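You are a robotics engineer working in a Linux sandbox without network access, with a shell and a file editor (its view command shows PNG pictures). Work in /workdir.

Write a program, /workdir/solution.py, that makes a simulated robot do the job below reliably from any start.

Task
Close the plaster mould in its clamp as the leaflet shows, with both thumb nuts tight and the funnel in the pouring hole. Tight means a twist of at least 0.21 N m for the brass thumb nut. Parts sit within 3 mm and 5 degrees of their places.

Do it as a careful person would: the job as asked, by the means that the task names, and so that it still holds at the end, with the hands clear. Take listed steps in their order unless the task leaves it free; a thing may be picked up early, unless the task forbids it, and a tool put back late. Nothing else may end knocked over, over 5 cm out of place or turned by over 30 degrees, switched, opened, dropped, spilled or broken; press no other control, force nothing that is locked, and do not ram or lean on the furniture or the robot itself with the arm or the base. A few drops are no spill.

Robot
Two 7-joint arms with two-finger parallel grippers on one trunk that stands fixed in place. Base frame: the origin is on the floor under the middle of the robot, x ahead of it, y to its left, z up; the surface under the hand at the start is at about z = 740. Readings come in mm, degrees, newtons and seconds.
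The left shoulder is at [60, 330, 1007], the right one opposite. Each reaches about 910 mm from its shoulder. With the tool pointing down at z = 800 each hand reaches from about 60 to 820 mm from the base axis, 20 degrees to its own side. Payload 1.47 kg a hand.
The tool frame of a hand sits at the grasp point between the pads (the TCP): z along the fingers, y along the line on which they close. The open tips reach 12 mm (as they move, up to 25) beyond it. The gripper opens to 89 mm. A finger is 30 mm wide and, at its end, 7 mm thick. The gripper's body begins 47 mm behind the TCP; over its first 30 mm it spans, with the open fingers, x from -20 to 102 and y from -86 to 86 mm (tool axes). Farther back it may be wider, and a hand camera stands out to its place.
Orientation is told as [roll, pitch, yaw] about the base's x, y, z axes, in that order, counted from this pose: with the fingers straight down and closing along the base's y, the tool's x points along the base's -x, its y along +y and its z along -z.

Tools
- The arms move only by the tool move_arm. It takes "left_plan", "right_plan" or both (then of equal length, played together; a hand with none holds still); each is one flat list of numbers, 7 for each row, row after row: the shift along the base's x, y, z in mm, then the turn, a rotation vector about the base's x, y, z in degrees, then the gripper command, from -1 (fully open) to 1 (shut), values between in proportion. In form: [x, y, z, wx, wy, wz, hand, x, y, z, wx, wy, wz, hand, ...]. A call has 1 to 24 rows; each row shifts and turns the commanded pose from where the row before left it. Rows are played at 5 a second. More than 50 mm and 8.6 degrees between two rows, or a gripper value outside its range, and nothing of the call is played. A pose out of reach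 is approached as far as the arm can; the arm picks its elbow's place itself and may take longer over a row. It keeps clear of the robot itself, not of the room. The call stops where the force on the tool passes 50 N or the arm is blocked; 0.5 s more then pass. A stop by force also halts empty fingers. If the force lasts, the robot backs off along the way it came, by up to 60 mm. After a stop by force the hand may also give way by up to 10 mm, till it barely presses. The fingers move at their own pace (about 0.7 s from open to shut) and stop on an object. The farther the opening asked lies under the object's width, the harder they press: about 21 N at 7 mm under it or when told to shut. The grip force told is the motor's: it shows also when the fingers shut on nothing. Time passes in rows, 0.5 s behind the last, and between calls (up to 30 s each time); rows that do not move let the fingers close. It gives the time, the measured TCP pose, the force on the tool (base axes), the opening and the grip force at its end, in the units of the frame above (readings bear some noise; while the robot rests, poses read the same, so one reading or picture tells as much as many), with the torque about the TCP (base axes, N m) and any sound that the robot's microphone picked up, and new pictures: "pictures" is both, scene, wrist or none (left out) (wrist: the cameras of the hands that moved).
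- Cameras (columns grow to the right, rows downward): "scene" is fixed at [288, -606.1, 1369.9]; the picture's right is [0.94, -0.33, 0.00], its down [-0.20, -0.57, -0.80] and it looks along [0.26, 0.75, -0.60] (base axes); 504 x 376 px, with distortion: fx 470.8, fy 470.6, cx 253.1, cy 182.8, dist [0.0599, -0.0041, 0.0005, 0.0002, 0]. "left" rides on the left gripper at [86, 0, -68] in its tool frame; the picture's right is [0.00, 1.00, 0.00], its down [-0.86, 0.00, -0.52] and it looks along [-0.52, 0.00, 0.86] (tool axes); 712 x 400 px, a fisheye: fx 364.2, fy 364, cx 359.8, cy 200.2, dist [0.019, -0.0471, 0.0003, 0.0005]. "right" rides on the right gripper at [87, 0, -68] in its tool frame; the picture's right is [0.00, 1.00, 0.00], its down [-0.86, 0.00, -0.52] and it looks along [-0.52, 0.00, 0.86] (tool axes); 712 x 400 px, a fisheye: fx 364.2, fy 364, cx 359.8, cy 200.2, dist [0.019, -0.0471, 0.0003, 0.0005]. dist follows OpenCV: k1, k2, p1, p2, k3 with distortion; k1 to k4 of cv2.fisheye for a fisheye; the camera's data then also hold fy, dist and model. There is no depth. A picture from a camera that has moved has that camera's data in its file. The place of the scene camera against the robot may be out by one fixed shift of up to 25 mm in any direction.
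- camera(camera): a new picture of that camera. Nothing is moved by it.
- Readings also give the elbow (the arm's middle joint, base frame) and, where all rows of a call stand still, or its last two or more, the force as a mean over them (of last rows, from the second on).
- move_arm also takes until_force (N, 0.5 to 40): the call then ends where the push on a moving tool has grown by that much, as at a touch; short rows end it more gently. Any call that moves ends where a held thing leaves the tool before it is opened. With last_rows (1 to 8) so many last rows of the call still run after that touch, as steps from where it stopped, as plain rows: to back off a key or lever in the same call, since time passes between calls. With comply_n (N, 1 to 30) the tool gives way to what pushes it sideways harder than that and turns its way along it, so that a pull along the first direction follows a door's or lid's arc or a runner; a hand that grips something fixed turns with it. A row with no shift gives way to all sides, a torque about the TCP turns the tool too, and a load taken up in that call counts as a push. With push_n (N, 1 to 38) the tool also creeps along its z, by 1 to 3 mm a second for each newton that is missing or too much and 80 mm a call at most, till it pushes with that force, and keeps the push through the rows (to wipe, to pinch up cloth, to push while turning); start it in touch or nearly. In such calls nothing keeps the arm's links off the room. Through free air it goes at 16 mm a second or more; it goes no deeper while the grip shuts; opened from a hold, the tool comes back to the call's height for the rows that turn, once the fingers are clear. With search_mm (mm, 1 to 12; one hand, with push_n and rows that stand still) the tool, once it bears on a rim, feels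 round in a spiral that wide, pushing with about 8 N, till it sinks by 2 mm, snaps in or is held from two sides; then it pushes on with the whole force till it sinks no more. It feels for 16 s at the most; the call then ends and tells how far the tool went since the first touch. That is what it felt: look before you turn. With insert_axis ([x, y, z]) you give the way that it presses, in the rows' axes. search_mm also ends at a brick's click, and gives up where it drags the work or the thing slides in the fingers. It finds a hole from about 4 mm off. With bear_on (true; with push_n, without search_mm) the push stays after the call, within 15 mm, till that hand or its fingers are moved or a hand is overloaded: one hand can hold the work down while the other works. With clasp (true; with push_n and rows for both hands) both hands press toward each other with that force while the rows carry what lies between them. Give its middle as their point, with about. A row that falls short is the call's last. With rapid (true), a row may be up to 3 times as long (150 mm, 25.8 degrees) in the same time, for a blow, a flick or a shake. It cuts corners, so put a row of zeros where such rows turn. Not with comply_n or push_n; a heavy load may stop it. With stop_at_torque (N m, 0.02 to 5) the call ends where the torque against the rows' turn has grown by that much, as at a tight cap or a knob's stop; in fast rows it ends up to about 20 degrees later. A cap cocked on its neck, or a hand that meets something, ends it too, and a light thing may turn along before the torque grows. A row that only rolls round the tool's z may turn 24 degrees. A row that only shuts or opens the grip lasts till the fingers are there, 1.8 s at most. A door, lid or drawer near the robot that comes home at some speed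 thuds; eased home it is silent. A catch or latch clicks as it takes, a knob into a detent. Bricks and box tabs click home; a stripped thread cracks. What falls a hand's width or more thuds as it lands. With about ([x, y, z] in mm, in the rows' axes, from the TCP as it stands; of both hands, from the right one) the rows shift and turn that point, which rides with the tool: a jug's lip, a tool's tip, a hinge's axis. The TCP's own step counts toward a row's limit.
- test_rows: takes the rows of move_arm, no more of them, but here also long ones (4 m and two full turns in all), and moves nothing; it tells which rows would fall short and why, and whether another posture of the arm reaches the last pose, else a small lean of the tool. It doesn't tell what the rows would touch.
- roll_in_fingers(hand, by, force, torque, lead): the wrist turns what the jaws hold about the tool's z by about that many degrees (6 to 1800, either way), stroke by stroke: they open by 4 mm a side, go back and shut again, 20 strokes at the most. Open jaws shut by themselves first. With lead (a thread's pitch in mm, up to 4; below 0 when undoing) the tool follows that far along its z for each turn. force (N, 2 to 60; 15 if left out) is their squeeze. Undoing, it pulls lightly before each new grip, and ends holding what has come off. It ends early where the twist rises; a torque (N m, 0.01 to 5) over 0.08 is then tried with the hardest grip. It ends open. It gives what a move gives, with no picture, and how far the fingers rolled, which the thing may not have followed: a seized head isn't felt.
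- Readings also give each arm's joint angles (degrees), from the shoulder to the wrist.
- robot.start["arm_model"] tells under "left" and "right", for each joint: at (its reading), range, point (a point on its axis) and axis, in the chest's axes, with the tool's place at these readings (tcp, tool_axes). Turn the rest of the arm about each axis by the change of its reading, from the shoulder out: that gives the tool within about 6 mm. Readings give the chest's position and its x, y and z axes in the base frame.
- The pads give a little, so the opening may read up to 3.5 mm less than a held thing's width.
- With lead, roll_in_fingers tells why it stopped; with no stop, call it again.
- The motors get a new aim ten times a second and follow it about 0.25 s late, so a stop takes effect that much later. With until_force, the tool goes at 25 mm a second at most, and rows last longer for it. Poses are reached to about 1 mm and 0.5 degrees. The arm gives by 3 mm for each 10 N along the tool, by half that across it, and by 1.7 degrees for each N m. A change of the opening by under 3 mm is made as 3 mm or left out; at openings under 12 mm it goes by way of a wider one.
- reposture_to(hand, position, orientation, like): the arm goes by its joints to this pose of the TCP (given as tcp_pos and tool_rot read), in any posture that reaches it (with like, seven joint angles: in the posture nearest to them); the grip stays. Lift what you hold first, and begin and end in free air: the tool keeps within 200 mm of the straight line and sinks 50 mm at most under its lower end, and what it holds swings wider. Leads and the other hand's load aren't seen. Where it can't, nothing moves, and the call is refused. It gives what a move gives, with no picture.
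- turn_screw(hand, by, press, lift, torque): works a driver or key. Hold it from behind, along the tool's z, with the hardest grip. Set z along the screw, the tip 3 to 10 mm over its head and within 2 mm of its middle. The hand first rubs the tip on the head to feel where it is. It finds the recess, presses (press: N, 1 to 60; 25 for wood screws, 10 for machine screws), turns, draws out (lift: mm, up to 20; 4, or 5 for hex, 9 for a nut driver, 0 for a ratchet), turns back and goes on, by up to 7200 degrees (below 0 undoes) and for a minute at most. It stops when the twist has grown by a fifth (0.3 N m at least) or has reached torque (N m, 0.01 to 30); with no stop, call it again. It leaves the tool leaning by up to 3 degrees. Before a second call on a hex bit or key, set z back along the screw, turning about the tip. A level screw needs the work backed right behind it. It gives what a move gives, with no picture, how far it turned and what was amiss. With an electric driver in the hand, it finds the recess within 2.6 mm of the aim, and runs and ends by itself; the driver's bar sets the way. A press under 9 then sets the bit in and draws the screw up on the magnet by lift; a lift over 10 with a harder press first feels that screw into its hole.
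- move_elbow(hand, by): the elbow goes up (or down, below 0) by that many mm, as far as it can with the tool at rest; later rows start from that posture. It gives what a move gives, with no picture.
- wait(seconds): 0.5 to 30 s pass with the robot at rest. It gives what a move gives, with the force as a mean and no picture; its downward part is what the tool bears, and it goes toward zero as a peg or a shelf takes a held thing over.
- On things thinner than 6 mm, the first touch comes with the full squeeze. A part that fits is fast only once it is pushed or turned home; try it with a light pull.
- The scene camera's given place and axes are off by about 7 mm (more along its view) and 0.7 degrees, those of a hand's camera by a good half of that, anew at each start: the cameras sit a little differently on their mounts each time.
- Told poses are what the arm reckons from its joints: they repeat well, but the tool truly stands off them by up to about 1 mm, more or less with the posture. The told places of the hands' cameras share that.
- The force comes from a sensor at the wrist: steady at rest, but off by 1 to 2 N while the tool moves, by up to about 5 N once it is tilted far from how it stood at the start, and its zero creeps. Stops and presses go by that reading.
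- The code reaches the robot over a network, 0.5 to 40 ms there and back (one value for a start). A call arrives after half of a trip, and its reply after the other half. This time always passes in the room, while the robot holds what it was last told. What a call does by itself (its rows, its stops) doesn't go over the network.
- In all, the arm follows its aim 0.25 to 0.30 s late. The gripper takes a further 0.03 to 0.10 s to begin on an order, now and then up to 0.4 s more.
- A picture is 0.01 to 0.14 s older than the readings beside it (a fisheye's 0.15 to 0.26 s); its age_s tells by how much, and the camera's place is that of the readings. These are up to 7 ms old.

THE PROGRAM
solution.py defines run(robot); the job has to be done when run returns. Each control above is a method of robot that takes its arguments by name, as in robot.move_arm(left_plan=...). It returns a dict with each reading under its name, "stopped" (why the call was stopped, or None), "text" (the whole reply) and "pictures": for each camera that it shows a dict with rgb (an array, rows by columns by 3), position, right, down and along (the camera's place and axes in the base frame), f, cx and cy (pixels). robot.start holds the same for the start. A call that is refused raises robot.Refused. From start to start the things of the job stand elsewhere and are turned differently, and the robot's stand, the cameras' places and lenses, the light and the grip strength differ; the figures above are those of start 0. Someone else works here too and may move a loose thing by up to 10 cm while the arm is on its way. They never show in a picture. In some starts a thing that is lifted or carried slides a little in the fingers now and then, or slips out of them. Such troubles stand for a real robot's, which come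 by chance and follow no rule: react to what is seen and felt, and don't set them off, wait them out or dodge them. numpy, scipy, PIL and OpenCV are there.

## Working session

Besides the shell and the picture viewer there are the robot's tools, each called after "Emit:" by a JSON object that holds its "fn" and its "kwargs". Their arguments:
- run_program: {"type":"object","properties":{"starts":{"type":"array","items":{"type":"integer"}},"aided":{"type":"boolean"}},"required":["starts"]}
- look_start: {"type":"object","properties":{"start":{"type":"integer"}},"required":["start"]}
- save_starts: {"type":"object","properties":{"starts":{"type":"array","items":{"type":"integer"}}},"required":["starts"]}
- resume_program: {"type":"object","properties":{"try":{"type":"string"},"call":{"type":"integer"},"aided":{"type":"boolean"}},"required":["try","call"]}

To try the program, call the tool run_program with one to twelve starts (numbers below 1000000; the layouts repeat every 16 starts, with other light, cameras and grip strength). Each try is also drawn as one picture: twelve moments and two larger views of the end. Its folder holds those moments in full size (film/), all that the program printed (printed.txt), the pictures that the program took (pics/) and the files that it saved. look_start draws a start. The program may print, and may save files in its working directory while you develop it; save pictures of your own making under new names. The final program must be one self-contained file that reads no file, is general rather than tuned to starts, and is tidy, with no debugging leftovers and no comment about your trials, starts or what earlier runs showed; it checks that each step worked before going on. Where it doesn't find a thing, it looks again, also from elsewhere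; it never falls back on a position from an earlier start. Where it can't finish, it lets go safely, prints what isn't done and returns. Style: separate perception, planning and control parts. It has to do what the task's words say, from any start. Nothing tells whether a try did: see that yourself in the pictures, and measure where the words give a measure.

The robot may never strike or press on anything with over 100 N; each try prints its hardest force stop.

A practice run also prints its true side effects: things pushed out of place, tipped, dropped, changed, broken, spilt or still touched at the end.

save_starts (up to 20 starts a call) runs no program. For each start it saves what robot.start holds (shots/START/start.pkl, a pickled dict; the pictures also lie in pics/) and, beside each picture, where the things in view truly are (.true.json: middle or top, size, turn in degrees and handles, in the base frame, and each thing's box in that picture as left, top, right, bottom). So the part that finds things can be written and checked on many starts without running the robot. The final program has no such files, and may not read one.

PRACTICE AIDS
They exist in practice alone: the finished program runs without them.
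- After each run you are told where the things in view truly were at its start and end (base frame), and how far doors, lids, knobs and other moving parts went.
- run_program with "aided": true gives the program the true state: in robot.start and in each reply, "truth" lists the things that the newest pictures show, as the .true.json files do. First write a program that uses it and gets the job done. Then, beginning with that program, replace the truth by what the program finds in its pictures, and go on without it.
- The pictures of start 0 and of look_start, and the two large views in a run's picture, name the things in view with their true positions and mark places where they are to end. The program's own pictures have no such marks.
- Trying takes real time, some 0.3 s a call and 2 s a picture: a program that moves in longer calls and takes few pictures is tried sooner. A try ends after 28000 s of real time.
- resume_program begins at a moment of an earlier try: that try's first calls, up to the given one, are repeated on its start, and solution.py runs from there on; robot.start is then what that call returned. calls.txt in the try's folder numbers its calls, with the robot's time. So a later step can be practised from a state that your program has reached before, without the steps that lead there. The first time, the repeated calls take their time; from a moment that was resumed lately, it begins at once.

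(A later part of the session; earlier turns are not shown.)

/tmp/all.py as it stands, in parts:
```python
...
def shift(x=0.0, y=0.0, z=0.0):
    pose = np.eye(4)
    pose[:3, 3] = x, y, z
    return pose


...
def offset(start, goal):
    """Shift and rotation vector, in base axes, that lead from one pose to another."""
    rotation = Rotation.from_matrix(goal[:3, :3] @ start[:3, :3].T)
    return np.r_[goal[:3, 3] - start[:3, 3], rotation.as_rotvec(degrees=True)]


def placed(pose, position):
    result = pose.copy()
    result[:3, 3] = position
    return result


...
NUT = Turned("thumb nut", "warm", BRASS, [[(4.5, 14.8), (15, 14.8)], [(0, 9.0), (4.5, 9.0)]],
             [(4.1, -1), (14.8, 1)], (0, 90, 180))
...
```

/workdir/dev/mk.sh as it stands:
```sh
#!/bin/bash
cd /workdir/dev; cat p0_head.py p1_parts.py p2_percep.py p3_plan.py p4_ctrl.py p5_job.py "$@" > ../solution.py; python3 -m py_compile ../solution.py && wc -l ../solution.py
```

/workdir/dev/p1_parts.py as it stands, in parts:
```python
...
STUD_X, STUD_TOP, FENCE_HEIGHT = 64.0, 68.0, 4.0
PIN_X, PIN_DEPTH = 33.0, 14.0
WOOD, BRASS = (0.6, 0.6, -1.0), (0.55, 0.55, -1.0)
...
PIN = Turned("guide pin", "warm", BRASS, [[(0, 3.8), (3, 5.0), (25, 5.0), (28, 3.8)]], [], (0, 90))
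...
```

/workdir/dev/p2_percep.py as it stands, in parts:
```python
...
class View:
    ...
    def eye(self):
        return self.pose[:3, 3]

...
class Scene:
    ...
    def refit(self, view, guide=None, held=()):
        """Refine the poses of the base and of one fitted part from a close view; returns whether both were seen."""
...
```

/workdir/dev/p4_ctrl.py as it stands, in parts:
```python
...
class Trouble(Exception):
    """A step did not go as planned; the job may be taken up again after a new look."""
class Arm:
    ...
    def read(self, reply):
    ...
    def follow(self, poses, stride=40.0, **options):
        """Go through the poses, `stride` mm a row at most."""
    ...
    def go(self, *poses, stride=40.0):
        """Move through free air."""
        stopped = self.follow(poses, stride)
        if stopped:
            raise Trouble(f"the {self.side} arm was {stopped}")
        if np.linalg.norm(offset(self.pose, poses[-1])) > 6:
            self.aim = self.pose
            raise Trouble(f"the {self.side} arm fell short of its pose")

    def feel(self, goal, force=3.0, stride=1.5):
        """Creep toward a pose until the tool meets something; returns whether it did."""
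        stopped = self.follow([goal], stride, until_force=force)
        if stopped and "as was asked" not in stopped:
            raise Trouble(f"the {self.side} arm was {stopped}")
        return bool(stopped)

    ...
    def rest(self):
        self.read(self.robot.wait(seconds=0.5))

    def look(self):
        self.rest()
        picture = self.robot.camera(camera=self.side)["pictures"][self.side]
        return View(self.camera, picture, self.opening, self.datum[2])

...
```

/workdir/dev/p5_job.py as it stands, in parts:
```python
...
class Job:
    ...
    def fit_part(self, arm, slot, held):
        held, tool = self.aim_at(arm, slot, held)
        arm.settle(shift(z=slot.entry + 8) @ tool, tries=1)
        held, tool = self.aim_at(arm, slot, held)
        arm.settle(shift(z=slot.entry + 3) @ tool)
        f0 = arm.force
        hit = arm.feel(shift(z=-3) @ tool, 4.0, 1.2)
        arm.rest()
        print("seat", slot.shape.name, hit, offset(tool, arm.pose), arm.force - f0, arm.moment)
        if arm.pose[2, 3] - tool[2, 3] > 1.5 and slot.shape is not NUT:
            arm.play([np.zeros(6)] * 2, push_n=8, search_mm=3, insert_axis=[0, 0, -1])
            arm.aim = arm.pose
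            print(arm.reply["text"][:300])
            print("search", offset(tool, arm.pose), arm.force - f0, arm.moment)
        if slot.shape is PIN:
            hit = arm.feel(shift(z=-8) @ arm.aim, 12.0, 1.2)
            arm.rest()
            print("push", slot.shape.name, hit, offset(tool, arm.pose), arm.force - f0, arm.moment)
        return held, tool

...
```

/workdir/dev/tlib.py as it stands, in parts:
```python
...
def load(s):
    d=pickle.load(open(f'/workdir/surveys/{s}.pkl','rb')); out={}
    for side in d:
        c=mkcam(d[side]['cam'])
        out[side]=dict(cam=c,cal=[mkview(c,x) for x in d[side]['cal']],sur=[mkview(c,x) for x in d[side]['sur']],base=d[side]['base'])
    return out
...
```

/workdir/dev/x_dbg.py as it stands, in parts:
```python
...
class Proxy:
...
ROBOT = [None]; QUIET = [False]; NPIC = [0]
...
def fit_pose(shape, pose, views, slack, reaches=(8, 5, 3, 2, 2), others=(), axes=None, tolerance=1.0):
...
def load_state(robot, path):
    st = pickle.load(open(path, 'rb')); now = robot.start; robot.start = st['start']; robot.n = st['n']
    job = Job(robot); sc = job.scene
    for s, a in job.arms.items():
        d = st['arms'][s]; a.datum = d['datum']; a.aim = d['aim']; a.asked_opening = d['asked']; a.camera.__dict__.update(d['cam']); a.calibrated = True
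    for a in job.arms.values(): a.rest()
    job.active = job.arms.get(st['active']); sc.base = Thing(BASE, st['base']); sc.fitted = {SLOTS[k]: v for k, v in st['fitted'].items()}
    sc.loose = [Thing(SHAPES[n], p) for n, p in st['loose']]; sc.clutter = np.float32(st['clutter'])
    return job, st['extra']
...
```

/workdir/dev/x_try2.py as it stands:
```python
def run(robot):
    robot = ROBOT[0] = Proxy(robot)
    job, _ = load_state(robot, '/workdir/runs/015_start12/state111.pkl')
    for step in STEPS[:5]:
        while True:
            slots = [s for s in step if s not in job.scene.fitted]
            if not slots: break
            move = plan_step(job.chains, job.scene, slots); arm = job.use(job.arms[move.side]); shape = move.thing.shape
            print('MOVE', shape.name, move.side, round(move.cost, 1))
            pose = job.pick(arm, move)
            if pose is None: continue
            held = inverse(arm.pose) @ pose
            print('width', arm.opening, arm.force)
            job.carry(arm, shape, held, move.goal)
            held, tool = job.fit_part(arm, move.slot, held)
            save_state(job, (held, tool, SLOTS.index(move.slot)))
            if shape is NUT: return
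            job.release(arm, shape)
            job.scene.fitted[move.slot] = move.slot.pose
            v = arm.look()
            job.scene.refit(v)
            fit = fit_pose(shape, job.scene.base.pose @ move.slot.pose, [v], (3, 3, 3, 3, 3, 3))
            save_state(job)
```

```bash
cd /workdir; cat runs/016_start12/printed.txt | head -60; ls runs/016_start12; cat runs/016_start12/calls.txt | tail -22 | cut -c1-200
```

```text
MOVE blue half left 0.4
   [119] f001_blue rest d=[-0.17 -0.73  0.53  0.    0.    0.02] s=1.00 n=196
   settle (-0.2 -0.1 0.3 0.1)
   [123] f002_blue rest d=[-0.13  0.01  0.2   0.    0.    0.01] s=1.00 n=392
z 0.7309080130627308
   settle 
   [127] f003_blue hand d=[ 0.13  0.08 -0.03  0.   -0.08 -0.01] s=0.95 n=167
width 52.0 [ 0.4 -0.3  0.1]
   [131] f004_blue hand d=[-0.08  0.03 -0.3   0.01 -0.03 -0.02] s=0.91 n=160
   [131] f005_base rest d=[-1.1   0.89  0.07 -0.    0.    0.29] s=0.99 n=167
   settle (0.5 0.2 0.5 0.3)
   [134] f006_blue hand d=[-0.1  -0.    0.12  0.   -0.05 -0.01] s=0.89 n=157
   [134] f007_base rest d=[-0.13 -0.27  0.41  0.   -0.   -0.13] s=0.85 n=149
   settle (-0.9 0.3 0.0 0.6)(-0.1 0.0 -0.4 0.3)
seat blue half True [-0.42  0.23  0.55 -0.34  0.14  0.05] [ 0.1 -0.1  0.1] [0.06 0.05 0.  ]
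STATE 138
   [142] f008_base rest d=[ 0.12  0.1  -0.14 -0.    0.   -0.01] s=0.94 n=263
   [142] f009_blue rest d=[-0.32  0.23  0.31 -0.02 -0.01 -0.04] s=1.00 n=196
STATE 142
MOVE guide pin left 0.4
   [148] f010_pin rest d=[ 0.75 -0.48  0.    0.    0.    0.  ] s=1.00 n=71
   settle (0.4 -0.4 0.5 0.2)
   [152] f011_pin rest d=[ 0.25 -0.49  1.18  0.    0.    0.  ] s=0.97 n=136
z 1.1833971119028774
   settle 
   [156] f012_pin hand d=[ 0.22  0.05  0.03  0.01 -0.    0.  ] s=0.70 n=48
width 10.0 [ 0.6 -0.3  0.6]
   [161] f013_pin hand d=[-0.02  0.02  0.01 -0.   -0.01  0.  ] s=0.51 n=35
   [161] f014_base rest d=[ 0.08 -0.56 -0.12  0.    0.   -0.01] s=0.92 n=214
   [161] f015_blue rest d=[ 0.89  0.74  0.    0.    0.   -0.13] s=0.98 n=116
   settle (-0.2 -0.2 -0.1 0.1)
   [164] f016_pin hand d=[-0.02  0.    0.    0.   -0.01 -0.  ] s=0.49 n=34
   [164] f017_base rest d=[ 0.    0.01  0.32 -0.    0.    0.  ] s=0.92 n=199
   [164] f018_blue rest d=[ 0.12  0.04  0.    0.    0.   -0.02] s=0.87 n=81
   settle (0.9 -0.6 -0.5 0.4)(0.0 0.8 -0.1 0.4)(-0.5 -0.1 -0.1 0.1)
seat guide pin True [-0.37  0.17  2.5  -0.04 -0.14  0.  ] [ 0.3 -0.1  0.6] [0.1  0.05 0.  ]
clock: 210.3
left_tcp_pos: [535.0, 22.3, 799.7]
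left_tool_rot: [0.3, -0.3, -156.0]
left_wrist_force: [-4.9, -1.6, 10.2]
left_mean force: [-0.11, -0.16, 7.76]
left_moment: [0.07, 0.14, -0.01]
left_width: 9.6
left_grasp_force: 28.0
left_joint angles: [41.4, 30.6, -9.6, 104.7, 7.4, 45.1, 51.8]
left_elb
search [ 0.83  0.77  0.8  -0.43  0.01  0.4 ] [-5.1 -1.  10.3] [ 0.07  0.14 -0.01]
push guide pin False [ 2.43  0.87 -2.4  -0.67 -0.2   0.1 ] [-5.1  0.5 16.4] [ 0.11  0.15 -0.01]
STATE 172
Traceback (most recent call last):
  File "solution.py", line 1428, in run
    job.release(arm, shape)
    ~~~~~~~~~~~^^^^^^^^^^^^
  File "solution.py", line 1347, in release
    arm.go(shift(z=45) @ arm.aim, stride=10.0)
    ~~~~~~^^^^^^^^^^^^^^^^^^^^^^^^^^^^^^^^^^^^
calls.txt
f001_blue.pkl
f001_blue.png
f002_blue.pkl
f002_blue.png
f003_blue.pkl
f003_blue.png
f004_blue.pkl
f004_blue.png
f005_base.pkl
f005_base.png
f006_blue.pkl
f006_blue.png
f007_base.pkl
f007_base.png
f008_base.pkl
f008_base.png
f009_blue.pkl
f009_blue.png
f010_pin.pkl
f010_pin.png
f011_pin.pkl
f011_pin.png
f012_pin.pkl
f012_pin.png
f013_pin.pkl
f013_pin.png
f014_base.pkl
f014_base.png
f015_blue.pkl
f015_blue.png
f016_pin.pkl
f016_pin.png
f017_base.pkl
f017_base.png
f018_blue.pkl
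f018_blue.png
film
film.png
pics
printed.txt
solution.py
state138.pkl
state142.pkl
state172.pkl
153 171.6 s move_arm
154 172.6 s wait
155 173.6 s wait
156 173.7 s camera
157 175.6 s move_arm
158 181.0 s move_arm
159 182.8 s move_arm
160 183.8 s wait
161 183.8 s camera
162 185.3 s move_arm
163 186.3 s wait
164 186.4 s camera
165 187.2 s move_arm
166 188.0 s move_arm
167 188.8 s move_arm
168 192.1 s move_arm
169 193.2 s wait
170 210.3 s move_arm
171 212.3 s move_arm
172 213.3 s wait
173 215.1 s move_arm
174 216.7 s move_arm
```

View /workdir/runs/016_start12/film.png

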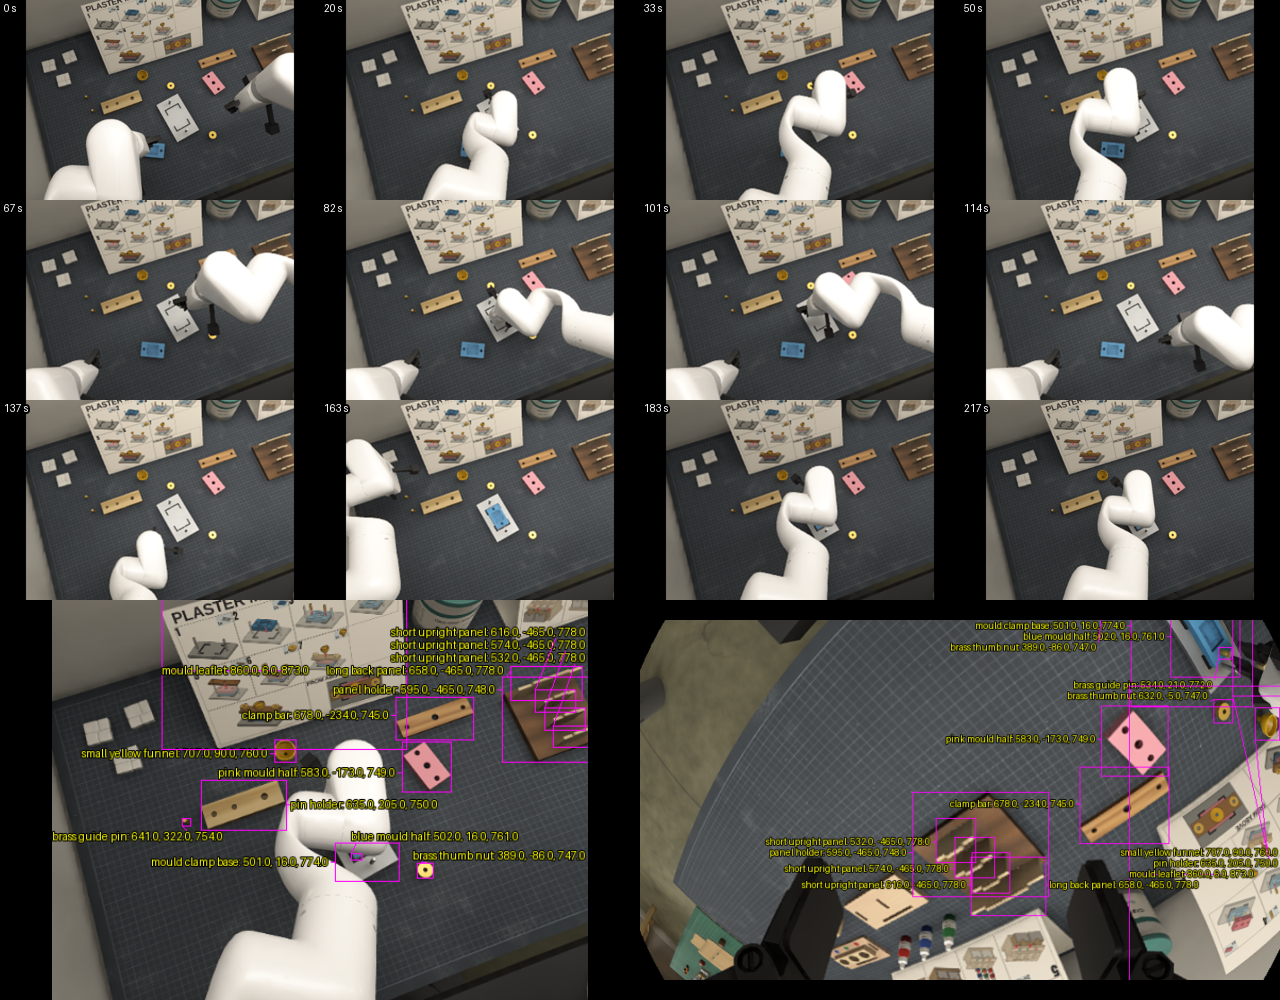

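```bash
cd /workdir/dev; python3 - <<'E'
s=open('p1_parts.py').read()
s=s.replace("PIN_X, PIN_DEPTH = 33.0, 14.0","PIN_X, PIN_DEPTH = 33.0, 12.0")
open('p1_parts.py','w').write(s)
s=open('p4_ctrl.py').read()
s=s.replace('''        stopped = self.follow(poses, stride)
        if stopped:
            raise Trouble(f"the {self.side} arm was {stopped}")
        if np.linalg.norm(offset(self.pose, poses[-1])) > 6:
            self.aim = self.pose
            raise Trouble(f"the {self.side} arm fell short of its pose")
''','''        for path in (poses, poses[-1:]):
            stopped = self.follow(path, stride)
            if stopped:
                raise Trouble(f"the {self.side} arm was {stopped}")
            if np.linalg.norm(offset(self.pose, poses[-1])) < 3:
                return
            self.aim = self.pose
        raise Trouble(f"the {self.side} arm fell short of its pose")
''')
open('p4_ctrl.py','w').write(s)
s=open('p5_job.py').read()
s=s.replace('''        if slot.shape is PIN:
            hit = arm.feel(shift(z=-8) @ arm.aim, 12.0, 1.2)
            arm.rest()
            print("push", slot.shape.name, hit, offset(tool, arm.pose), arm.force - f0, arm.moment)
''','')
s=s.replace('''print(arm.reply["text"][:300])''','''print(arm.reply["text"][-300:])''')
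open('p5_job.py','w').write(s)
E
sed -i "s#runs/015_start12/state111#runs/016_start12/state142#" x_try2.py
sed -i "s#sc.fitted = {SLOTS\[k\]: v#sc.fitted = {SLOTS[k]: v#" x_dbg.py
./mk.sh x_dbg.py x_try2.py
```

```text
1431 ../solution.py
```

Emit:
{"fn": "resume_program", "kwargs": {"try": "runs/016_start12", "call": 142}}

```text
start 12: the program ran to its end; ended at 341 s after 146 calls; force stops 0; side effects: mould nut is still touched; picture: runs/017_start12/film.png
truly, at the start (base frame, mm): mould clamp base middle [501.0, 16.0, 774.0], turned 9.0 degrees; blue mould half middle [415.0, 152.0, 749.0], turned -116.0 degrees; pink mould half middle [583.0, -173.0, 749.0], turned -166.0 degrees; clamp bar middle [678.0, -234.0, 745.0], turned -90.0 degrees; brass guide pin middle [704.0, 330.0, 754.0], turned 136.0 degrees; brass guide pin middle [641.0, 322.0, 754.0], turned 8.0 degrees; small yellow funnel middle [707.0, 90.0, 760.0], turned -11.0 degrees; brass thumb nut middle [389.0, -86.0, 747.0], turned 119.0 degrees; brass thumb nut middle [632.0, -5.0, 747.0], turned -157.0 degrees; pin holder middle [635.0, 205.0, 750.0], turned -90.0 degrees; short upright panel middle [532.0, -465.0, 778.0], turned -90.0 degrees; short upright panel middle [574.0, -465.0, 778.0], turned -90.0 degrees; short upright panel middle [616.0, -465.0, 778.0], turned -90.0 degrees; panel holder middle [595.0, -465.0, 748.0], turned -90.0 degrees; long back panel middle [658.0, -465.0, 778.0], turned -90.0 degrees
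truly, at the end (base frame, mm): mould clamp base middle [501.0, 16.0, 774.0], turned 9.0 degrees; blue mould half middle [501.0, 17.0, 761.0], turned -171.0 degrees; pink mould half middle [501.0, 17.0, 779.0], turned -171.0 degrees; clamp bar middle [500.0, 16.0, 793.0], turned 9.0 degrees; brass guide pin middle [533.0, 22.0, 772.0], turned -111.0 degrees; brass guide pin middle [468.0, 11.0, 772.0], turned -73.0 degrees; small yellow funnel middle [707.0, 90.0, 760.0], turned -11.0 degrees; brass thumb nut middle [438.0, 6.0, 813.0], turned 58.0 degrees; brass thumb nut middle [632.0, -5.0, 747.0], turned -157.0 degrees; pin holder middle [635.0, 205.0, 750.0], turned -90.0 degrees; mould leaflet middle [860.0, 6.0, 873.0], turned -92.0 degrees
0.87 n=118
   [222] f028_blue rest d=[ 0.41  0.37  0.    0.   -0.   -0.27] s=0.96 n=43
   settle (-0.5 -0.2 -0.1 0.4)
   [225] f029_pink hand d=[-0.08 -0.01  0.05  0.02 -0.02 -0.03] s=0.94 n=170
   [225] f030_base rest d=[-0.07 -0.14  0.23  0.   -0.    0.03] s=0.85 n=136
   [225] f031_blue rest d=[ 0.18 -0.25  0.   -0.    0.    0.38] s=1.00 n=30
   settle (0.5 -0.4 0.7 0.3)(0.7 -0.2 -1.0 0.4)(-0.4 0.1 0.1 0.4)
seat pink half True [ 0.18  0.42  0.74 -0.11 -0.08  0.24] [0.3 0.1 1.4] [-0.06  0.05 -0.01]
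STATE 230
   [234] f032_base rest d=[-0.16  0.34  0.84  0.    0.    0.04] s=0.90 n=232
   [234] f033_pink rest d=[ 0.55  0.27 -0.7  -0.19  0.37  0.14] s=1.00 n=180
STATE 234
MOVE clamp bar right 0.2
   [240] f034_bar rest d=[-0.62 -0.31 -0.25  0.    0.   -0.09] s=1.00 n=206
   settle (-0.1 0.9 -0.8 0.2)(-0.7 -0.1 0.2 0.5)
   [245] f035_bar rest d=[-0.22 -0.12  0.1   0.    0.   -0.06] s=1.00 n=363
z -0.14283485706425836
   settle (-0.1 -0.1 -0.4 0.5)
   [250] f036_bar hand d=[-0.13  0.02  0.11 -0.   -0.01  0.12] s=0.97 n=147
width 40.0 [0.  0.  0.1]
   [254] f037_bar hand d=[-0.17  0.03  0.44 -0.   -0.07 -0.05] s=0.72 n=109
   [254] f038_base rest d=[-0.41 -0.08 -0.68 -0.    0.   -0.07] s=1.00 n=140
   settle (0.2 -0.1 0.4 0.3)
   [257] f039_bar hand d=[-0.14  0.    0.05 -0.   -0.01 -0.  ] s=0.68 n=104
   [257] f040_base rest d=[ 0.39 -0.09 -0.11 -0.   -0.    0.04] s=1.00 n=137
   settle (-0.3 0.2 -0.5 0.2)
seat clamp bar True [-0.08  0.26 -0.18  0.13  0.2   0.27] [ 0.1 -0.1  1.3] [0.   0.05 0.01]
STATE 260
   [264] f041_base rest d=[-0.25  0.2   0.25  0.    0.   -0.11] s=1.00 n=180
   [264] f042_bar rest d=[-0.79 -0.18 -1.02 -0.01  0.59  0.22] s=0.91 n=188
STATE 264
MOVE thumb nut right 0.5
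   [270] f043_nut rest d=[ 0.08 -0.15  0.    0.    0.    0.  ] s=0.94 n=124
   settle (-0.2 -0.1 0.1 0.3)
   [274] f044_nut rest d=[-0.32  0.39  0.92  0.    0.    0.  ] s=0.92 n=250
z 0.918162405912426
   settle 
   [278] f045_nut hand d=[-0.15  0.04  0.03  0.05 -0.01 -0.  ] s=0.81 n=112
width 29.2 [ 0.1 -0.1  0.3]
   [282] f046_nut hand d=[ 0.04  0.01  0.49  0.   -0.05 -0.  ] s=0.76 n=105
   [282] f047_base rest d=[ 0.74 -0.39  0.02 -0.    0.    0.12] s=0.93 n=128
   settle (0.2 -0.1 0.6 0.1)
   [285] f048_nut hand d=[-0.01  0.01  0.    0.01 -0.03 -0.  ] s=0.78 n=109
   [285] f049_base rest d=[-0.08  0.12  0.23  0.   -0.   -0.01] s=0.93 n=133
   settle (0.4 -0.1 -0.3 0.1)
seat thumb nut True [-0.12 -0.09  7.25 -0.01  0.11 -0.24] [0.  0.1 0.7] [ 0.    0.07 -0.13]
STATE 288
```

```bash
cd /workdir/dev; cat > x_nut.py <<'E'
def brief(arm):
    t = arm.reply['text']
    print({k: v for k, v in arm.reply.items() if k not in ('text', 'pictures', 'truth') and not k.startswith('left' if arm.side == 'right' else 'right') and 'joint' not in k and 'chest' not in k and 'elbow' not in k})
    print('   |'.join(l for l in t.split('\n') if not l.startswith(('left_', 'right_', 'chest', 'clock'))))
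def run(robot):
    robot = ROBOT[0] = Proxy(robot)
    job, (held, tool, k) = load_state(robot, '/workdir/runs/017_start12/state288.pkl')
    arm = job.active
    print(arm.joints)
    arm.read(robot.roll_in_fingers(hand=arm.side, by=720, force=15, torque=0.25, lead=1.25)); brief(arm); print(offset(tool, arm.pose), arm.joints)
    v = arm.look()
    fit_pose(NUT, placed(np.eye(4), (tool @ held)[:3, 3] + (0, 0, 5)), [v], (3, 3, 3, 1, 1, 0))
E
./mk.sh x_dbg.py x_nut.py
```

```text
1420 ../solution.py
```

Emit:
{"fn": "resume_program", "kwargs": {"try": "runs/017_start12", "call": 288}}

```text
start 12: the program ran to its end; ended at 386 s after 5 calls; force stops 0; side effects: none; picture: runs/018_start12/film.png
truly, at the start (base frame, mm): mould clamp base middle [501.0, 16.0, 774.0], turned 9.0 degrees; blue mould half middle [415.0, 152.0, 749.0], turned -116.0 degrees; pink mould half middle [583.0, -173.0, 749.0], turned -166.0 degrees; clamp bar middle [678.0, -234.0, 745.0], turned -90.0 degrees; brass guide pin middle [704.0, 330.0, 754.0], turned 136.0 degrees; brass guide pin middle [641.0, 322.0, 754.0], turned 8.0 degrees; small yellow funnel middle [707.0, 90.0, 760.0], turned -11.0 degrees; brass thumb nut middle [389.0, -86.0, 747.0], turned 119.0 degrees; brass thumb nut middle [632.0, -5.0, 747.0], turned -157.0 degrees; pin holder middle [635.0, 205.0, 750.0], turned -90.0 degrees; short upright panel middle [532.0, -465.0, 778.0], turned -90.0 degrees; short upright panel middle [574.0, -465.0, 778.0], turned -90.0 degrees; short upright panel middle [616.0, -465.0, 778.0], turned -90.0 degrees; panel holder middle [595.0, -465.0, 748.0], turned -90.0 degrees; long back panel middle [658.0, -465.0, 778.0], turned -90.0 degrees
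truly, at the end (base frame, mm): mould clamp base middle [501.0, 16.0, 774.0], turned 9.0 degrees; blue mould half middle [501.0, 16.0, 761.0], turned -171.0 degrees; pink mould half middle [501.0, 16.0, 779.0], turned -171.0 degrees; clamp bar middle [500.0, 16.0, 793.0], turned 9.0 degrees; brass guide pin middle [533.0, 21.0, 772.0], turned -111.0 degrees; brass guide pin middle [468.0, 11.0, 772.0], turned -73.0 degrees; small yellow funnel middle [707.0, 90.0, 760.0], turned -11.0 degrees; brass thumb nut middle [438.0, 6.0, 810.0], turned 62.0 degrees; brass thumb nut middle [632.0, -5.0, 747.0], turned -157.0 degrees; pin holder middle [635.0, 205.0, 750.0], turned -90.0 degrees; mould leaflet middle [860.0, 6.0, 873.0], turned -92.0 degrees
[ 42.1  16.7  -0.7 119.3   0.6  43.9 -42.8]
{'stopped': None, 'clock': 384.8, 'right_tcp_pos': [437.9, 4.6, 832.6], 'right_tool_rot': [-0.4, -0.3, 83.9], 'right_wrist_force': [0.1, 0.0, 0.2], 'right_mean force': [-0.07, 0.05, 0.13], 'right_moment': [0.0, 0.01, -0.01], 'right_width': 43.2, 'right_grasp_force': 0.0, 'fingers rolled': 720.0, 'strokes': 5}
fingers rolled: 720.0   |strokes: 5
[ -0.32   0.11   6.45  -0.72  -0.74 179.86] [ 70.   19.  -29.7 119.4  13.2  44.2 128.3]
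   [293] f001_nut rest d=[-0.42 -0.57 -0.22  0.1  -0.14  0.  ] s=0.84 n=117
```

```bash
cd /workdir/dev; cat > x_nut.py <<'E'
def brief(arm):
    t = arm.reply['text']
    print({k: v for k, v in arm.reply.items() if k not in ('text', 'pictures', 'truth') and not k.startswith('left' if arm.side == 'right' else 'right') and 'joint' not in k and 'chest' not in k and 'elbow' not in k})
def run(robot):
    robot = ROBOT[0] = Proxy(robot)
    job, (held, tool, k) = load_state(robot, '/workdir/runs/017_start12/state288.pkl')
    arm = job.active
    for i in range(4):
        arm.read(robot.roll_in_fingers(hand=arm.side, by=1800, force=15, torque=0.25, lead=1.25)); brief(arm); print(offset(tool, arm.pose), arm.joints)
        v = arm.look()
        fit_pose(NUT, placed(np.eye(4), (tool @ held)[:3, 3] + (0, 0, 1)), [v], (3, 3, 3, 1, 1, 0))
        job.scene.refit(v)
        if i >= 1 and arm.reply.get('fingers rolled', 0) < 100: break
E
./mk.sh x_dbg.py x_nut.py
```

```text
1421 ../solution.py
```

Emit:
{"fn": "resume_program", "kwargs": {"try": "runs/017_start12", "call": 288}}

```text
start 12: the program ran to its end; ended at 469 s after 8 calls; force stops 0; side effects: none; picture: runs/019_start12/film.png
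truly, at the start (base frame, mm): mould clamp base middle [501.0, 16.0, 774.0], turned 9.0 degrees; blue mould half middle [415.0, 152.0, 749.0], turned -116.0 degrees; pink mould half middle [583.0, -173.0, 749.0], turned -166.0 degrees; clamp bar middle [678.0, -234.0, 745.0], turned -90.0 degrees; brass guide pin middle [704.0, 330.0, 754.0], turned 136.0 degrees; brass guide pin middle [641.0, 322.0, 754.0], turned 8.0 degrees; small yellow funnel middle [707.0, 90.0, 760.0], turned -11.0 degrees; brass thumb nut middle [389.0, -86.0, 747.0], turned 119.0 degrees; brass thumb nut middle [632.0, -5.0, 747.0], turned -157.0 degrees; pin holder middle [635.0, 205.0, 750.0], turned -90.0 degrees; short upright panel middle [532.0, -465.0, 778.0], turned -90.0 degrees; short upright panel middle [574.0, -465.0, 778.0], turned -90.0 degrees; short upright panel middle [616.0, -465.0, 778.0], turned -90.0 degrees; panel holder middle [595.0, -465.0, 748.0], turned -90.0 degrees; long back panel middle [658.0, -465.0, 778.0], turned -90.0 degrees
truly, at the end (base frame, mm): mould clamp base middle [501.0, 16.0, 774.0], turned 9.0 degrees; blue mould half middle [500.0, 16.0, 761.0], turned -171.0 degrees; pink mould half middle [501.0, 16.0, 779.0], turned -171.0 degrees; clamp bar middle [500.0, 16.0, 793.0], turned 9.0 degrees; small yellow funnel middle [707.0, 90.0, 760.0], turned -11.0 degrees; brass thumb nut middle [437.0, 6.0, 806.0], turned -162.0 degrees; brass thumb nut middle [632.0, -5.0, 747.0], turned -157.0 degrees; pin holder middle [635.0, 205.0, 750.0], turned -90.0 degrees; mould leaflet middle [860.0, 6.0, 873.0], turned -92.0 degrees
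{'stopped': None, 'clock': 407.1, 'right_tcp_pos': [438.1, 5.0, 831.5], 'right_tool_rot': [-0.1, 0.2, 22.9], 'right_wrist_force': [0.2, 0.1, 0.2], 'right_mean force': [0.11, 0.03, 0.22], 'right_moment': [-0.03, 0.03, -0.02], 'right_width': 43.2, 'right_grasp_force': 0.0, 'fingers rolled': 1140.0, 'strokes': 7}
[ -0.12   0.51   5.35  -0.11   0.06 118.86] [ 94.8  30.3 -57.7 117.1  33.4  50.9 175.4]
   [293] f001_nut rest d=[ 0.08 -0.04  2.05  0.04 -0.21  0.  ] s=0.64 n=89
   [293] f002_base rest d=[-0.19 -0.48  0.45 -0.   -0.    0.06] s=0.96 n=134
{'stopped': None, 'clock': 467.9, 'right_tcp_pos': [437.9, 4.7, 829.1], 'right_tool_rot': [0.3, 0.4, 40.3], 'right_wrist_force': [0.3, -0.1, 0.3], 'right_mean force': [0.2, -0.05, 0.28], 'right_moment': [0.01, 0.04, -0.01], 'right_width': 42.0, 'right_grasp_force': 0.0, 'fingers rolled': 890.0, 'strokes': 6}
[ -0.32   0.21   2.95   0.44   0.03 136.26] [ 60.5  18.5 -19.9 118.8   9.3  44.5 174.5]
   [296] f003_nut rest d=[-0.59 -0.33 -0.61 -0.06 -0.45  0.  ] s=0.78 n=108
   [296] f004_base rest d=[-0.43 -0.05  0.07 -0.    0.   -0.04] s=0.95 n=136
```

```bash
cd /workdir/dev; cat > x_nut.py <<'E'
def brief(arm):
    print('|'.join(l for l in arm.reply['text'].split('\n') if not l.startswith(('left_', 'chest'))))
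def run(robot):
    robot = ROBOT[0] = Proxy(robot)
    job, (held, tool, k) = load_state(robot, '/workdir/runs/017_start12/state288.pkl')
    arm = job.active
    for i in range(2):
        arm.read(robot.roll_in_fingers(hand=arm.side, by=720, force=15, torque=0.25, lead=1.25)); brief(arm); print(offset(tool, arm.pose), arm.joints)
        v = arm.look()
        fit_pose(NUT, placed(np.eye(4), (tool @ held)[:3, 3] + (0, 0, 1)), [v], (3, 3, 3, 1, 1, 0))
        job.scene.refit(v)
E
./mk.sh x_dbg.py x_nut.py; tail -9 ../runs/019_start12/calls.txt
```

```text
1419 ../solution.py
288 340.7 s wait
289 341.7 s wait
290 342.8 s wait
291 407.1 s roll_in_fingers
292 408.2 s wait
293 408.2 s camera
294 467.9 s roll_in_fingers
295 468.9 s wait
296 468.9 s camera
```

Emit:
{"fn": "resume_program", "kwargs": {"try": "runs/019_start12", "call": 296}}

```text
start 12: the program ran to its end; ended at 530 s after 8 calls; force stops 0; side effects: none; picture: runs/020_start12/film.png
truly, at the start (base frame, mm): mould clamp base middle [501.0, 16.0, 774.0], turned 9.0 degrees; blue mould half middle [415.0, 152.0, 749.0], turned -116.0 degrees; pink mould half middle [583.0, -173.0, 749.0], turned -166.0 degrees; clamp bar middle [678.0, -234.0, 745.0], turned -90.0 degrees; brass guide pin middle [704.0, 330.0, 754.0], turned 136.0 degrees; brass guide pin middle [641.0, 322.0, 754.0], turned 8.0 degrees; small yellow funnel middle [707.0, 90.0, 760.0], turned -11.0 degrees; brass thumb nut middle [389.0, -86.0, 747.0], turned 119.0 degrees; brass thumb nut middle [632.0, -5.0, 747.0], turned -157.0 degrees; pin holder middle [635.0, 205.0, 750.0], turned -90.0 degrees; short upright panel middle [532.0, -465.0, 778.0], turned -90.0 degrees; short upright panel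 middle [574.0, -465.0, 778.0], turned -90.0 degrees; short upright panel middle [616.0, -465.0, 778.0], turned -90.0 degrees; panel holder middle [595.0, -465.0, 748.0], turned -90.0 degrees; long back panel middle [658.0, -465.0, 778.0], turned -90.0 degrees
truly, at the end (base frame, mm): mould clamp base middle [501.0, 16.0, 774.0], turned 9.0 degrees; blue mould half middle [501.0, 16.0, 761.0], turned -171.0 degrees; pink mould half middle [501.0, 16.0, 779.0], turned -171.0 degrees; clamp bar middle [500.0, 15.0, 794.0], turned 10.0 degrees; small yellow funnel middle [707.0, 90.0, 760.0], turned -11.0 degrees; brass thumb nut middle [438.0, 6.0, 804.0], turned 112.0 degrees; brass thumb nut middle [632.0, -5.0, 747.0], turned -157.0 degrees; pin holder middle [635.0, 205.0, 750.0], turned -90.0 degrees; mould leaflet middle [860.0, 6.0, 873.0], turned -92.0 degrees
clock: 515.8|right_tcp_pos: [438.1, 4.6, 827.4]|right_tool_rot: [0.0, -0.9, -177.7]|right_wrist_force: [0.4, 0.0, 0.2]|right_mean force: [0.34, 0.01, 0.28]|right_moment: [0.0, 0.05, -0.02]|right_width: 42.0|right_grasp_force: 0.0|right_joint angles: [34.3, 18.0, 7.4, 118.6, -2.4, 44.3, 40.7]|right_elbow: [171.9, -246.1, 1270.1]|fingers rolled: 432.0|strokes: 5|stopped: the twist at the wrist rose to the torque asked for
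[ -0.12   0.11   1.25  -0.83   0.89 -81.73] [ 34.3  18.    7.4 118.6  -2.4  44.3  40.7]
   [293] f001_nut rest d=[-0.85 -0.58 -2.66 -0.09 -0.22  0.  ] s=0.74 n=103
   [293] f002_base rest d=[-0.76 -0.59 -0.34 -0.    0.    0.18] s=1.00 n=110
clock: 528.6|right_tcp_pos: [438.3, 4.6, 827.4]|right_tool_rot: [0.1, -0.9, 180.0]|right_wrist_force: [0.5, -0.1, 0.4]|right_mean force: [0.51, -0.08, 0.37]|right_moment: [0.01, 0.08, -0.02]|right_width: 42.0|right_grasp_force: 0.0|right_joint angles: [34.5, 18.0, 7.2, 118.5, -2.4, 44.4, 43.0]|right_elbow: [171.9, -245.2, 1270.0]|fingers rolled: 1.0|strokes: 2|stopped: the twist at the wrist rose to the torque asked for
[  0.08   0.11   1.25  -0.9    0.84 -84.03] [ 34.5  18.    7.2 118.5  -2.4  44.4  43. ]
   [296] f003_nut rest d=[-0.83 -0.76 -2.79  0.03 -0.    0.  ] s=0.73 n=101
   [296] f004_base rest d=[ 0.15 -0.1  -0.11  0.    0.   -0.08] s=1.00 n=107
```

```bash
cd /workdir; head -52 runs/017_start12/printed.txt; python3 - <<'E'
import cv2,numpy as np
d='/workdir/runs/017_start12/'
import glob
fs=[f for f in sorted(glob.glob(d+'f0*.png')) if any(k in f for k in ('003_','004_','007_','011_','022_','026_','028_','031_','046_'))]
ims=[cv2.imread(f) for f in fs]
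ims=[cv2.resize(i,None,fx=400/max(i.shape[:2]),fy=400/max(i.shape[:2])) for i in ims]
out=np.zeros((1200,1200,3),np.uint8)
for k,(f,i) in enumerate(zip(fs,ims)):
    y,x=k//3*400,k%3*400; out[y:y+i.shape[0],x:x+i.shape[1]]=i; cv2.putText(out,f.split('/')[-1],(x+4,y+16),0,0.55,(0,255,255),1)
cv2.imwrite('/tmp/m.png',out)
E
```

```text
MOVE guide pin left 0.4
   [150] f001_pin rest d=[-0.56 -0.24  0.    0.    0.    0.  ] s=0.99 n=70
   settle (0.2 -0.0 0.5 0.1)
   [154] f002_pin rest d=[ 0.16 -0.2   0.49  0.    0.    0.  ] s=0.98 n=137
z 0.4884066907426359
   settle 
   [158] f003_pin hand d=[-0.15 -0.06 -0.01  0.05 -0.    0.  ] s=0.74 n=51
width 10.0 [ 0.3 -0.6  0.3]
   [163] f004_pin hand d=[ 0.   -0.03  0.18  0.   -0.01  0.  ] s=0.67 n=46
   [163] f005_base rest d=[-0.08 -0.72 -0.03  0.   -0.   -0.  ] s=0.90 n=212
   [163] f006_blue rest d=[ 0.88  0.74  0.    0.   -0.   -0.15] s=0.98 n=118
   settle (-0.3 0.5 0.0 0.2)
   [166] f007_pin hand d=[-0.04 -0.03 -0.24  0.01 -0.02  0.  ] s=0.54 n=37
   [166] f008_base rest d=[ 0.08  0.34  0.17  0.    0.   -0.03] s=0.93 n=199
   [166] f009_blue rest d=[ 0.03  0.01  0.    0.   -0.   -0.  ] s=0.85 n=80
   settle (-0.2 -0.4 -0.3 0.4)
seat guide pin True [ 0.07 -0.37  0.38  0.23  0.33  0.02] [-0.1  0.1  0.5] [0.07 0.03 0.  ]
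STATE 169
   [173] f010_base rest d=[-0.1  -0.03 -0.25  0.   -0.    0.03] s=0.91 n=202
   [173] f011_pin rest d=[-0.32  0.18 -1.39 -0.44  0.23 -0.15] s=0.69 n=48
STATE 173
MOVE guide pin left 0.0
   [178] f012_pin rest d=[-0.26 -0.18  0.    0.    0.    0.  ] s=0.99 n=70
   settle (-0.9 0.4 -0.7 0.3)(0.7 -0.3 0.1 0.4)
   [183] f013_pin rest d=[0.29 0.07 0.15 0.   0.   0.  ] s=0.99 n=138
z 0.15193603913758125
   settle 
   [187] f014_pin hand d=[ 0.03  0.13  0.06 -0.   -0.04  0.  ] s=0.67 n=46
width 10.0 [ 0.2 -0.5  0.4]
   [191] f015_pin hand d=[-0.05  0.   -0.36  0.   -0.01  0.  ] s=0.57 n=39
   [191] f016_base rest d=[ 0.31  0.24 -0.16 -0.   -0.   -0.04] s=0.90 n=211
   [191] f017_blue rest d=[-1.19 -0.44  0.   -0.    0.    0.29] s=0.98 n=116
   settle (-0.1 0.6 0.1 0.5)
   [194] f018_pin hand d=[-0.02  0.01  0.05  0.   -0.02  0.  ] s=0.58 n=40
   [194] f019_base rest d=[-0.54 -0.03  0.39  0.    0.    0.01] s=0.93 n=186
   [194] f020_blue rest d=[ 0.12 -0.12  0.    0.   -0.   -0.28] s=0.83 n=59
   settle (0.5 -0.1 0.4 0.5)(0.1 -0.2 0.0 0.3)
seat guide pin True [-0.48 -0.05 -0.17  0.05  0.09 -0.22] [0.  0.  0.7] [0.11 0.03 0.  ]
STATE 198
   [202] f021_base rest d=[ 0.33  0.33 -0.19  0.   -0.    0.04] s=0.93 n=195
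   [202] f022_pin rest d=[-0.02  0.16 -1.29 -0.05 -0.18 -0.05] s=0.66 n=46
STATE 202
MOVE pink half right 0.2
   [209] f023_pink rest d=[ 1.02  0.22  0.78  0.    0.   -0.12] s=1.00 n=180
   settle (-0.1 -0.1 0.7 0.2)
   [213] f024_pink rest d=[ 0.02 -0.08 -0.21  0.    0.    0.1 ] s=1.00 n=360
z 0.5715332774002491
   settle (0.1 -0.1 -0.2 0.4)
   [218] f025_pink hand d=[0.24 0.09 0.25 0.1  0.   0.05] s=0.97 n=174
width 52.0 [0.3 0.  0. ]
   [222] f026_pink hand d=[ 0.01 -0.    0.03  0.02  0.01  0.02] s=0.95 n=171
   [222] f027_base rest d=[ 1.2  -0.89 -0.71 -0.   -0.   -0.14] s=0.87 n=118
```

View /tmp/m.png

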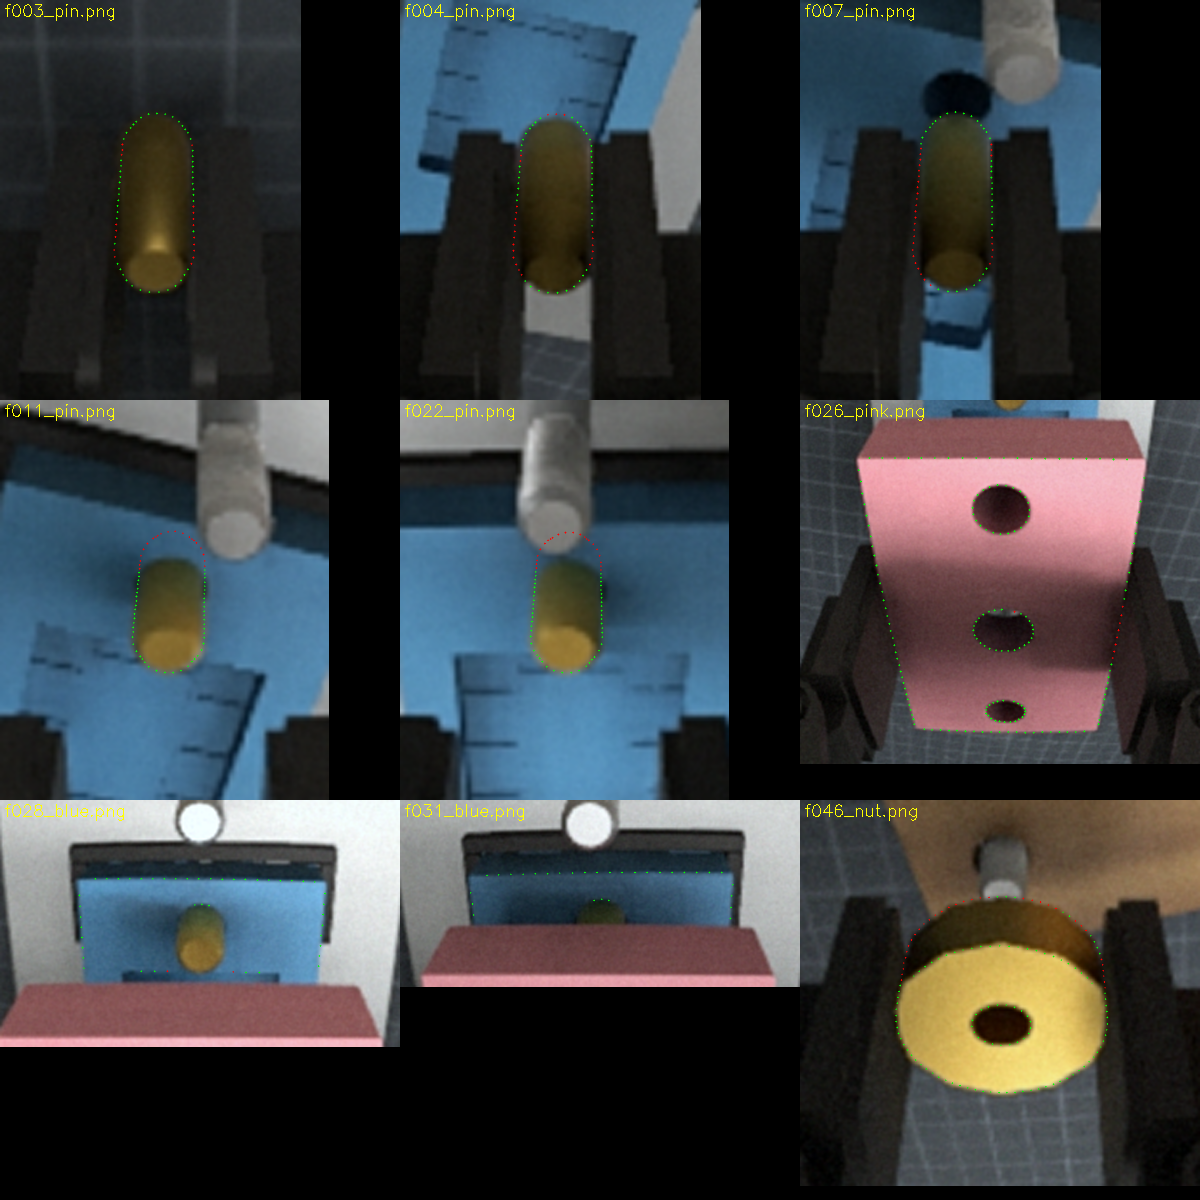

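```bash
cd /workdir/dev; cat t_plan.py t_scene.py; ls ../surveys; cat > t_sweep.py <<'E'
from tlib import *
import os
for s in range(14):
    p=f'/workdir/surveys/scene{s}.pkl'
    if not os.path.exists(p): print('no',p); break
E
python3 t_sweep.py; python3 - <<'E'
import json
for s in range(16):
    out={}
    for c in ['scene','right','left']:
        try:
            for t in json.load(open(f'/workdir/shots/{s}/pics/000_{c}.true.json'))['things']: out[t['name']]=t
        except Exception as e: pass
    b=[v for k,v in out.items() if 'base' in k]; l=[v for k,v in out.items() if 'leaflet' in k]
    print(s,[(x['centre'],x.get('turn',x.get('yaw'))) for x in b],[(x['centre'],x['size']) for x in l])
print(b)
E
```

```text
exec(open('/workdir/dev/tlib.py').read())
NAMES={s.name:s for s in (BASE,BLUE,PINK,BAR,HOLDER,PIN,NUT,FUNNEL)}
for s in map(int,sys.argv[1:]):
    st=pickle.load(open(f'/workdir/shots/{s}/start.pkl','rb'))
    b,l,c=pickle.load(open(f'/workdir/surveys/scene{s}.pkl','rb'))
    sc=Scene(); sc.base=Thing(BASE,b); sc.loose=[Thing(NAMES[n],p) for n,p in l]; sc.clutter=c
    ch={k:Chain(st,k) for k in ('left','right')}; line=f'{s}:'; t0=time.time()
    for step in STEPS:
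        for n in range(6):
            slots=[x for x in step if x not in sc.fitted]
            if not slots: break
            m=plan_step(ch,sc,slots)
            if m is None:
                line+=f' {slots[0].shape.name} FAIL |'
                for x in slots: sc.fitted[x]=x.pose
                break
            line+=f' {m.thing.shape.name.replace(" half","").split()[-1]} {m.side[0]} c{m.cost:.0f}'+(f' t{tilt_of(m.pick):.0f}/{tilt_of(m.goal@m.grip):.0f}' if tilt_of(m.pick)>1 else '')+('' if m.slot else f' STAGE{m.goal[:2,3].round()} up{m.goal[2,2]:.1f}'+(str(ch[m.side].solve(m.pick).round())+str(ch[m.side].solve(m.goal@m.grip).round()) if tilt_of(m.pick)>25 else ''))+' |'
            if m.slot: sc.loose.remove(m.thing); sc.fitted[m.slot]=m.slot.pose
            else: m.thing.pose=m.goal
    print(line,f'{time.time()-t0:.0f}s')
exec(open('/workdir/dev/tlib.py').read())
NAMES={s.name:s for s in (BASE,BLUE,PINK,BAR,HOLDER,PIN,NUT,FUNNEL)}
for s in map(int,sys.argv[1:]):
    d=load(s); views=[v for side in d for v in d[side]['sur']+d[side]['cal'][:1]]
    sc=Scene(); sc.base=Thing(BASE,d['right']['base']); sc.update(Survey(views))
    pickle.dump((sc.base.pose,[(t.shape.name,t.pose) for t in sc.loose],sc.clutter),open(f'/workdir/surveys/scene{s}.pkl','wb'))
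0.pkl
1.pkl
10.pkl
11.pkl
12.pkl
13.pkl
2.pkl
3.pkl
4.pkl
5.pkl
6.pkl
7.pkl
8.pkl
9.pkl
scene0.pkl
scene1.pkl
scene10.pkl
scene11.pkl
scene12.pkl
scene13.pkl
scene2.pkl
scene3.pkl
scene4.pkl
scene5.pkl
scene6.pkl
scene7.pkl
scene8.pkl
scene9.pkl
0 [([613.0, 58.0, 774.0], 90.0)] []
1 [([464.0, 42.0, 774.0], -166.0)] []
2 [([458.0, -53.0, 774.0], 1.0)] []
3 [([575.0, -60.0, 774.0], -90.0)] []
4 [([525.0, -67.0, 774.0], -102.0)] []
5 [([619.0, -11.0, 774.0], -60.0)] []
6 [([562.0, 17.0, 774.0], -114.0)] []
7 [([575.0, 40.0, 774.0], -90.0)] []
8 [([504.0, -5.0, 774.0], 130.0)] []
9 [([596.0, -65.0, 774.0], -91.0)] []
10 [([579.0, 9.0, 774.0], -94.0)] [([849.0, 69.0, 873.0], [420.0, 193.0, 265.0])]
11 [([566.0, -84.0, 774.0], -85.0)] [([872.0, -45.0, 873.0], [420.0, 193.0, 265.0])]
12 [([501.0, 16.0, 774.0], 9.0)] []
13 [([628.0, -90.0, 774.0], 94.0)] []
14 [([613.0, -26.0, 774.0], -91.0)] []
15 [([478.0, -46.0, 774.0], 67.0)] []
[{'name': 'mould clamp base', 'centre': [478.0, -46.0, 774.0], 'size': [170.0, 100.0, 68.0], 'yaw': 67.0, 'tilt': 0, 'foot_top_z': [740.0, 808.0], 'box': [193, 88, 339, 208]}]
```

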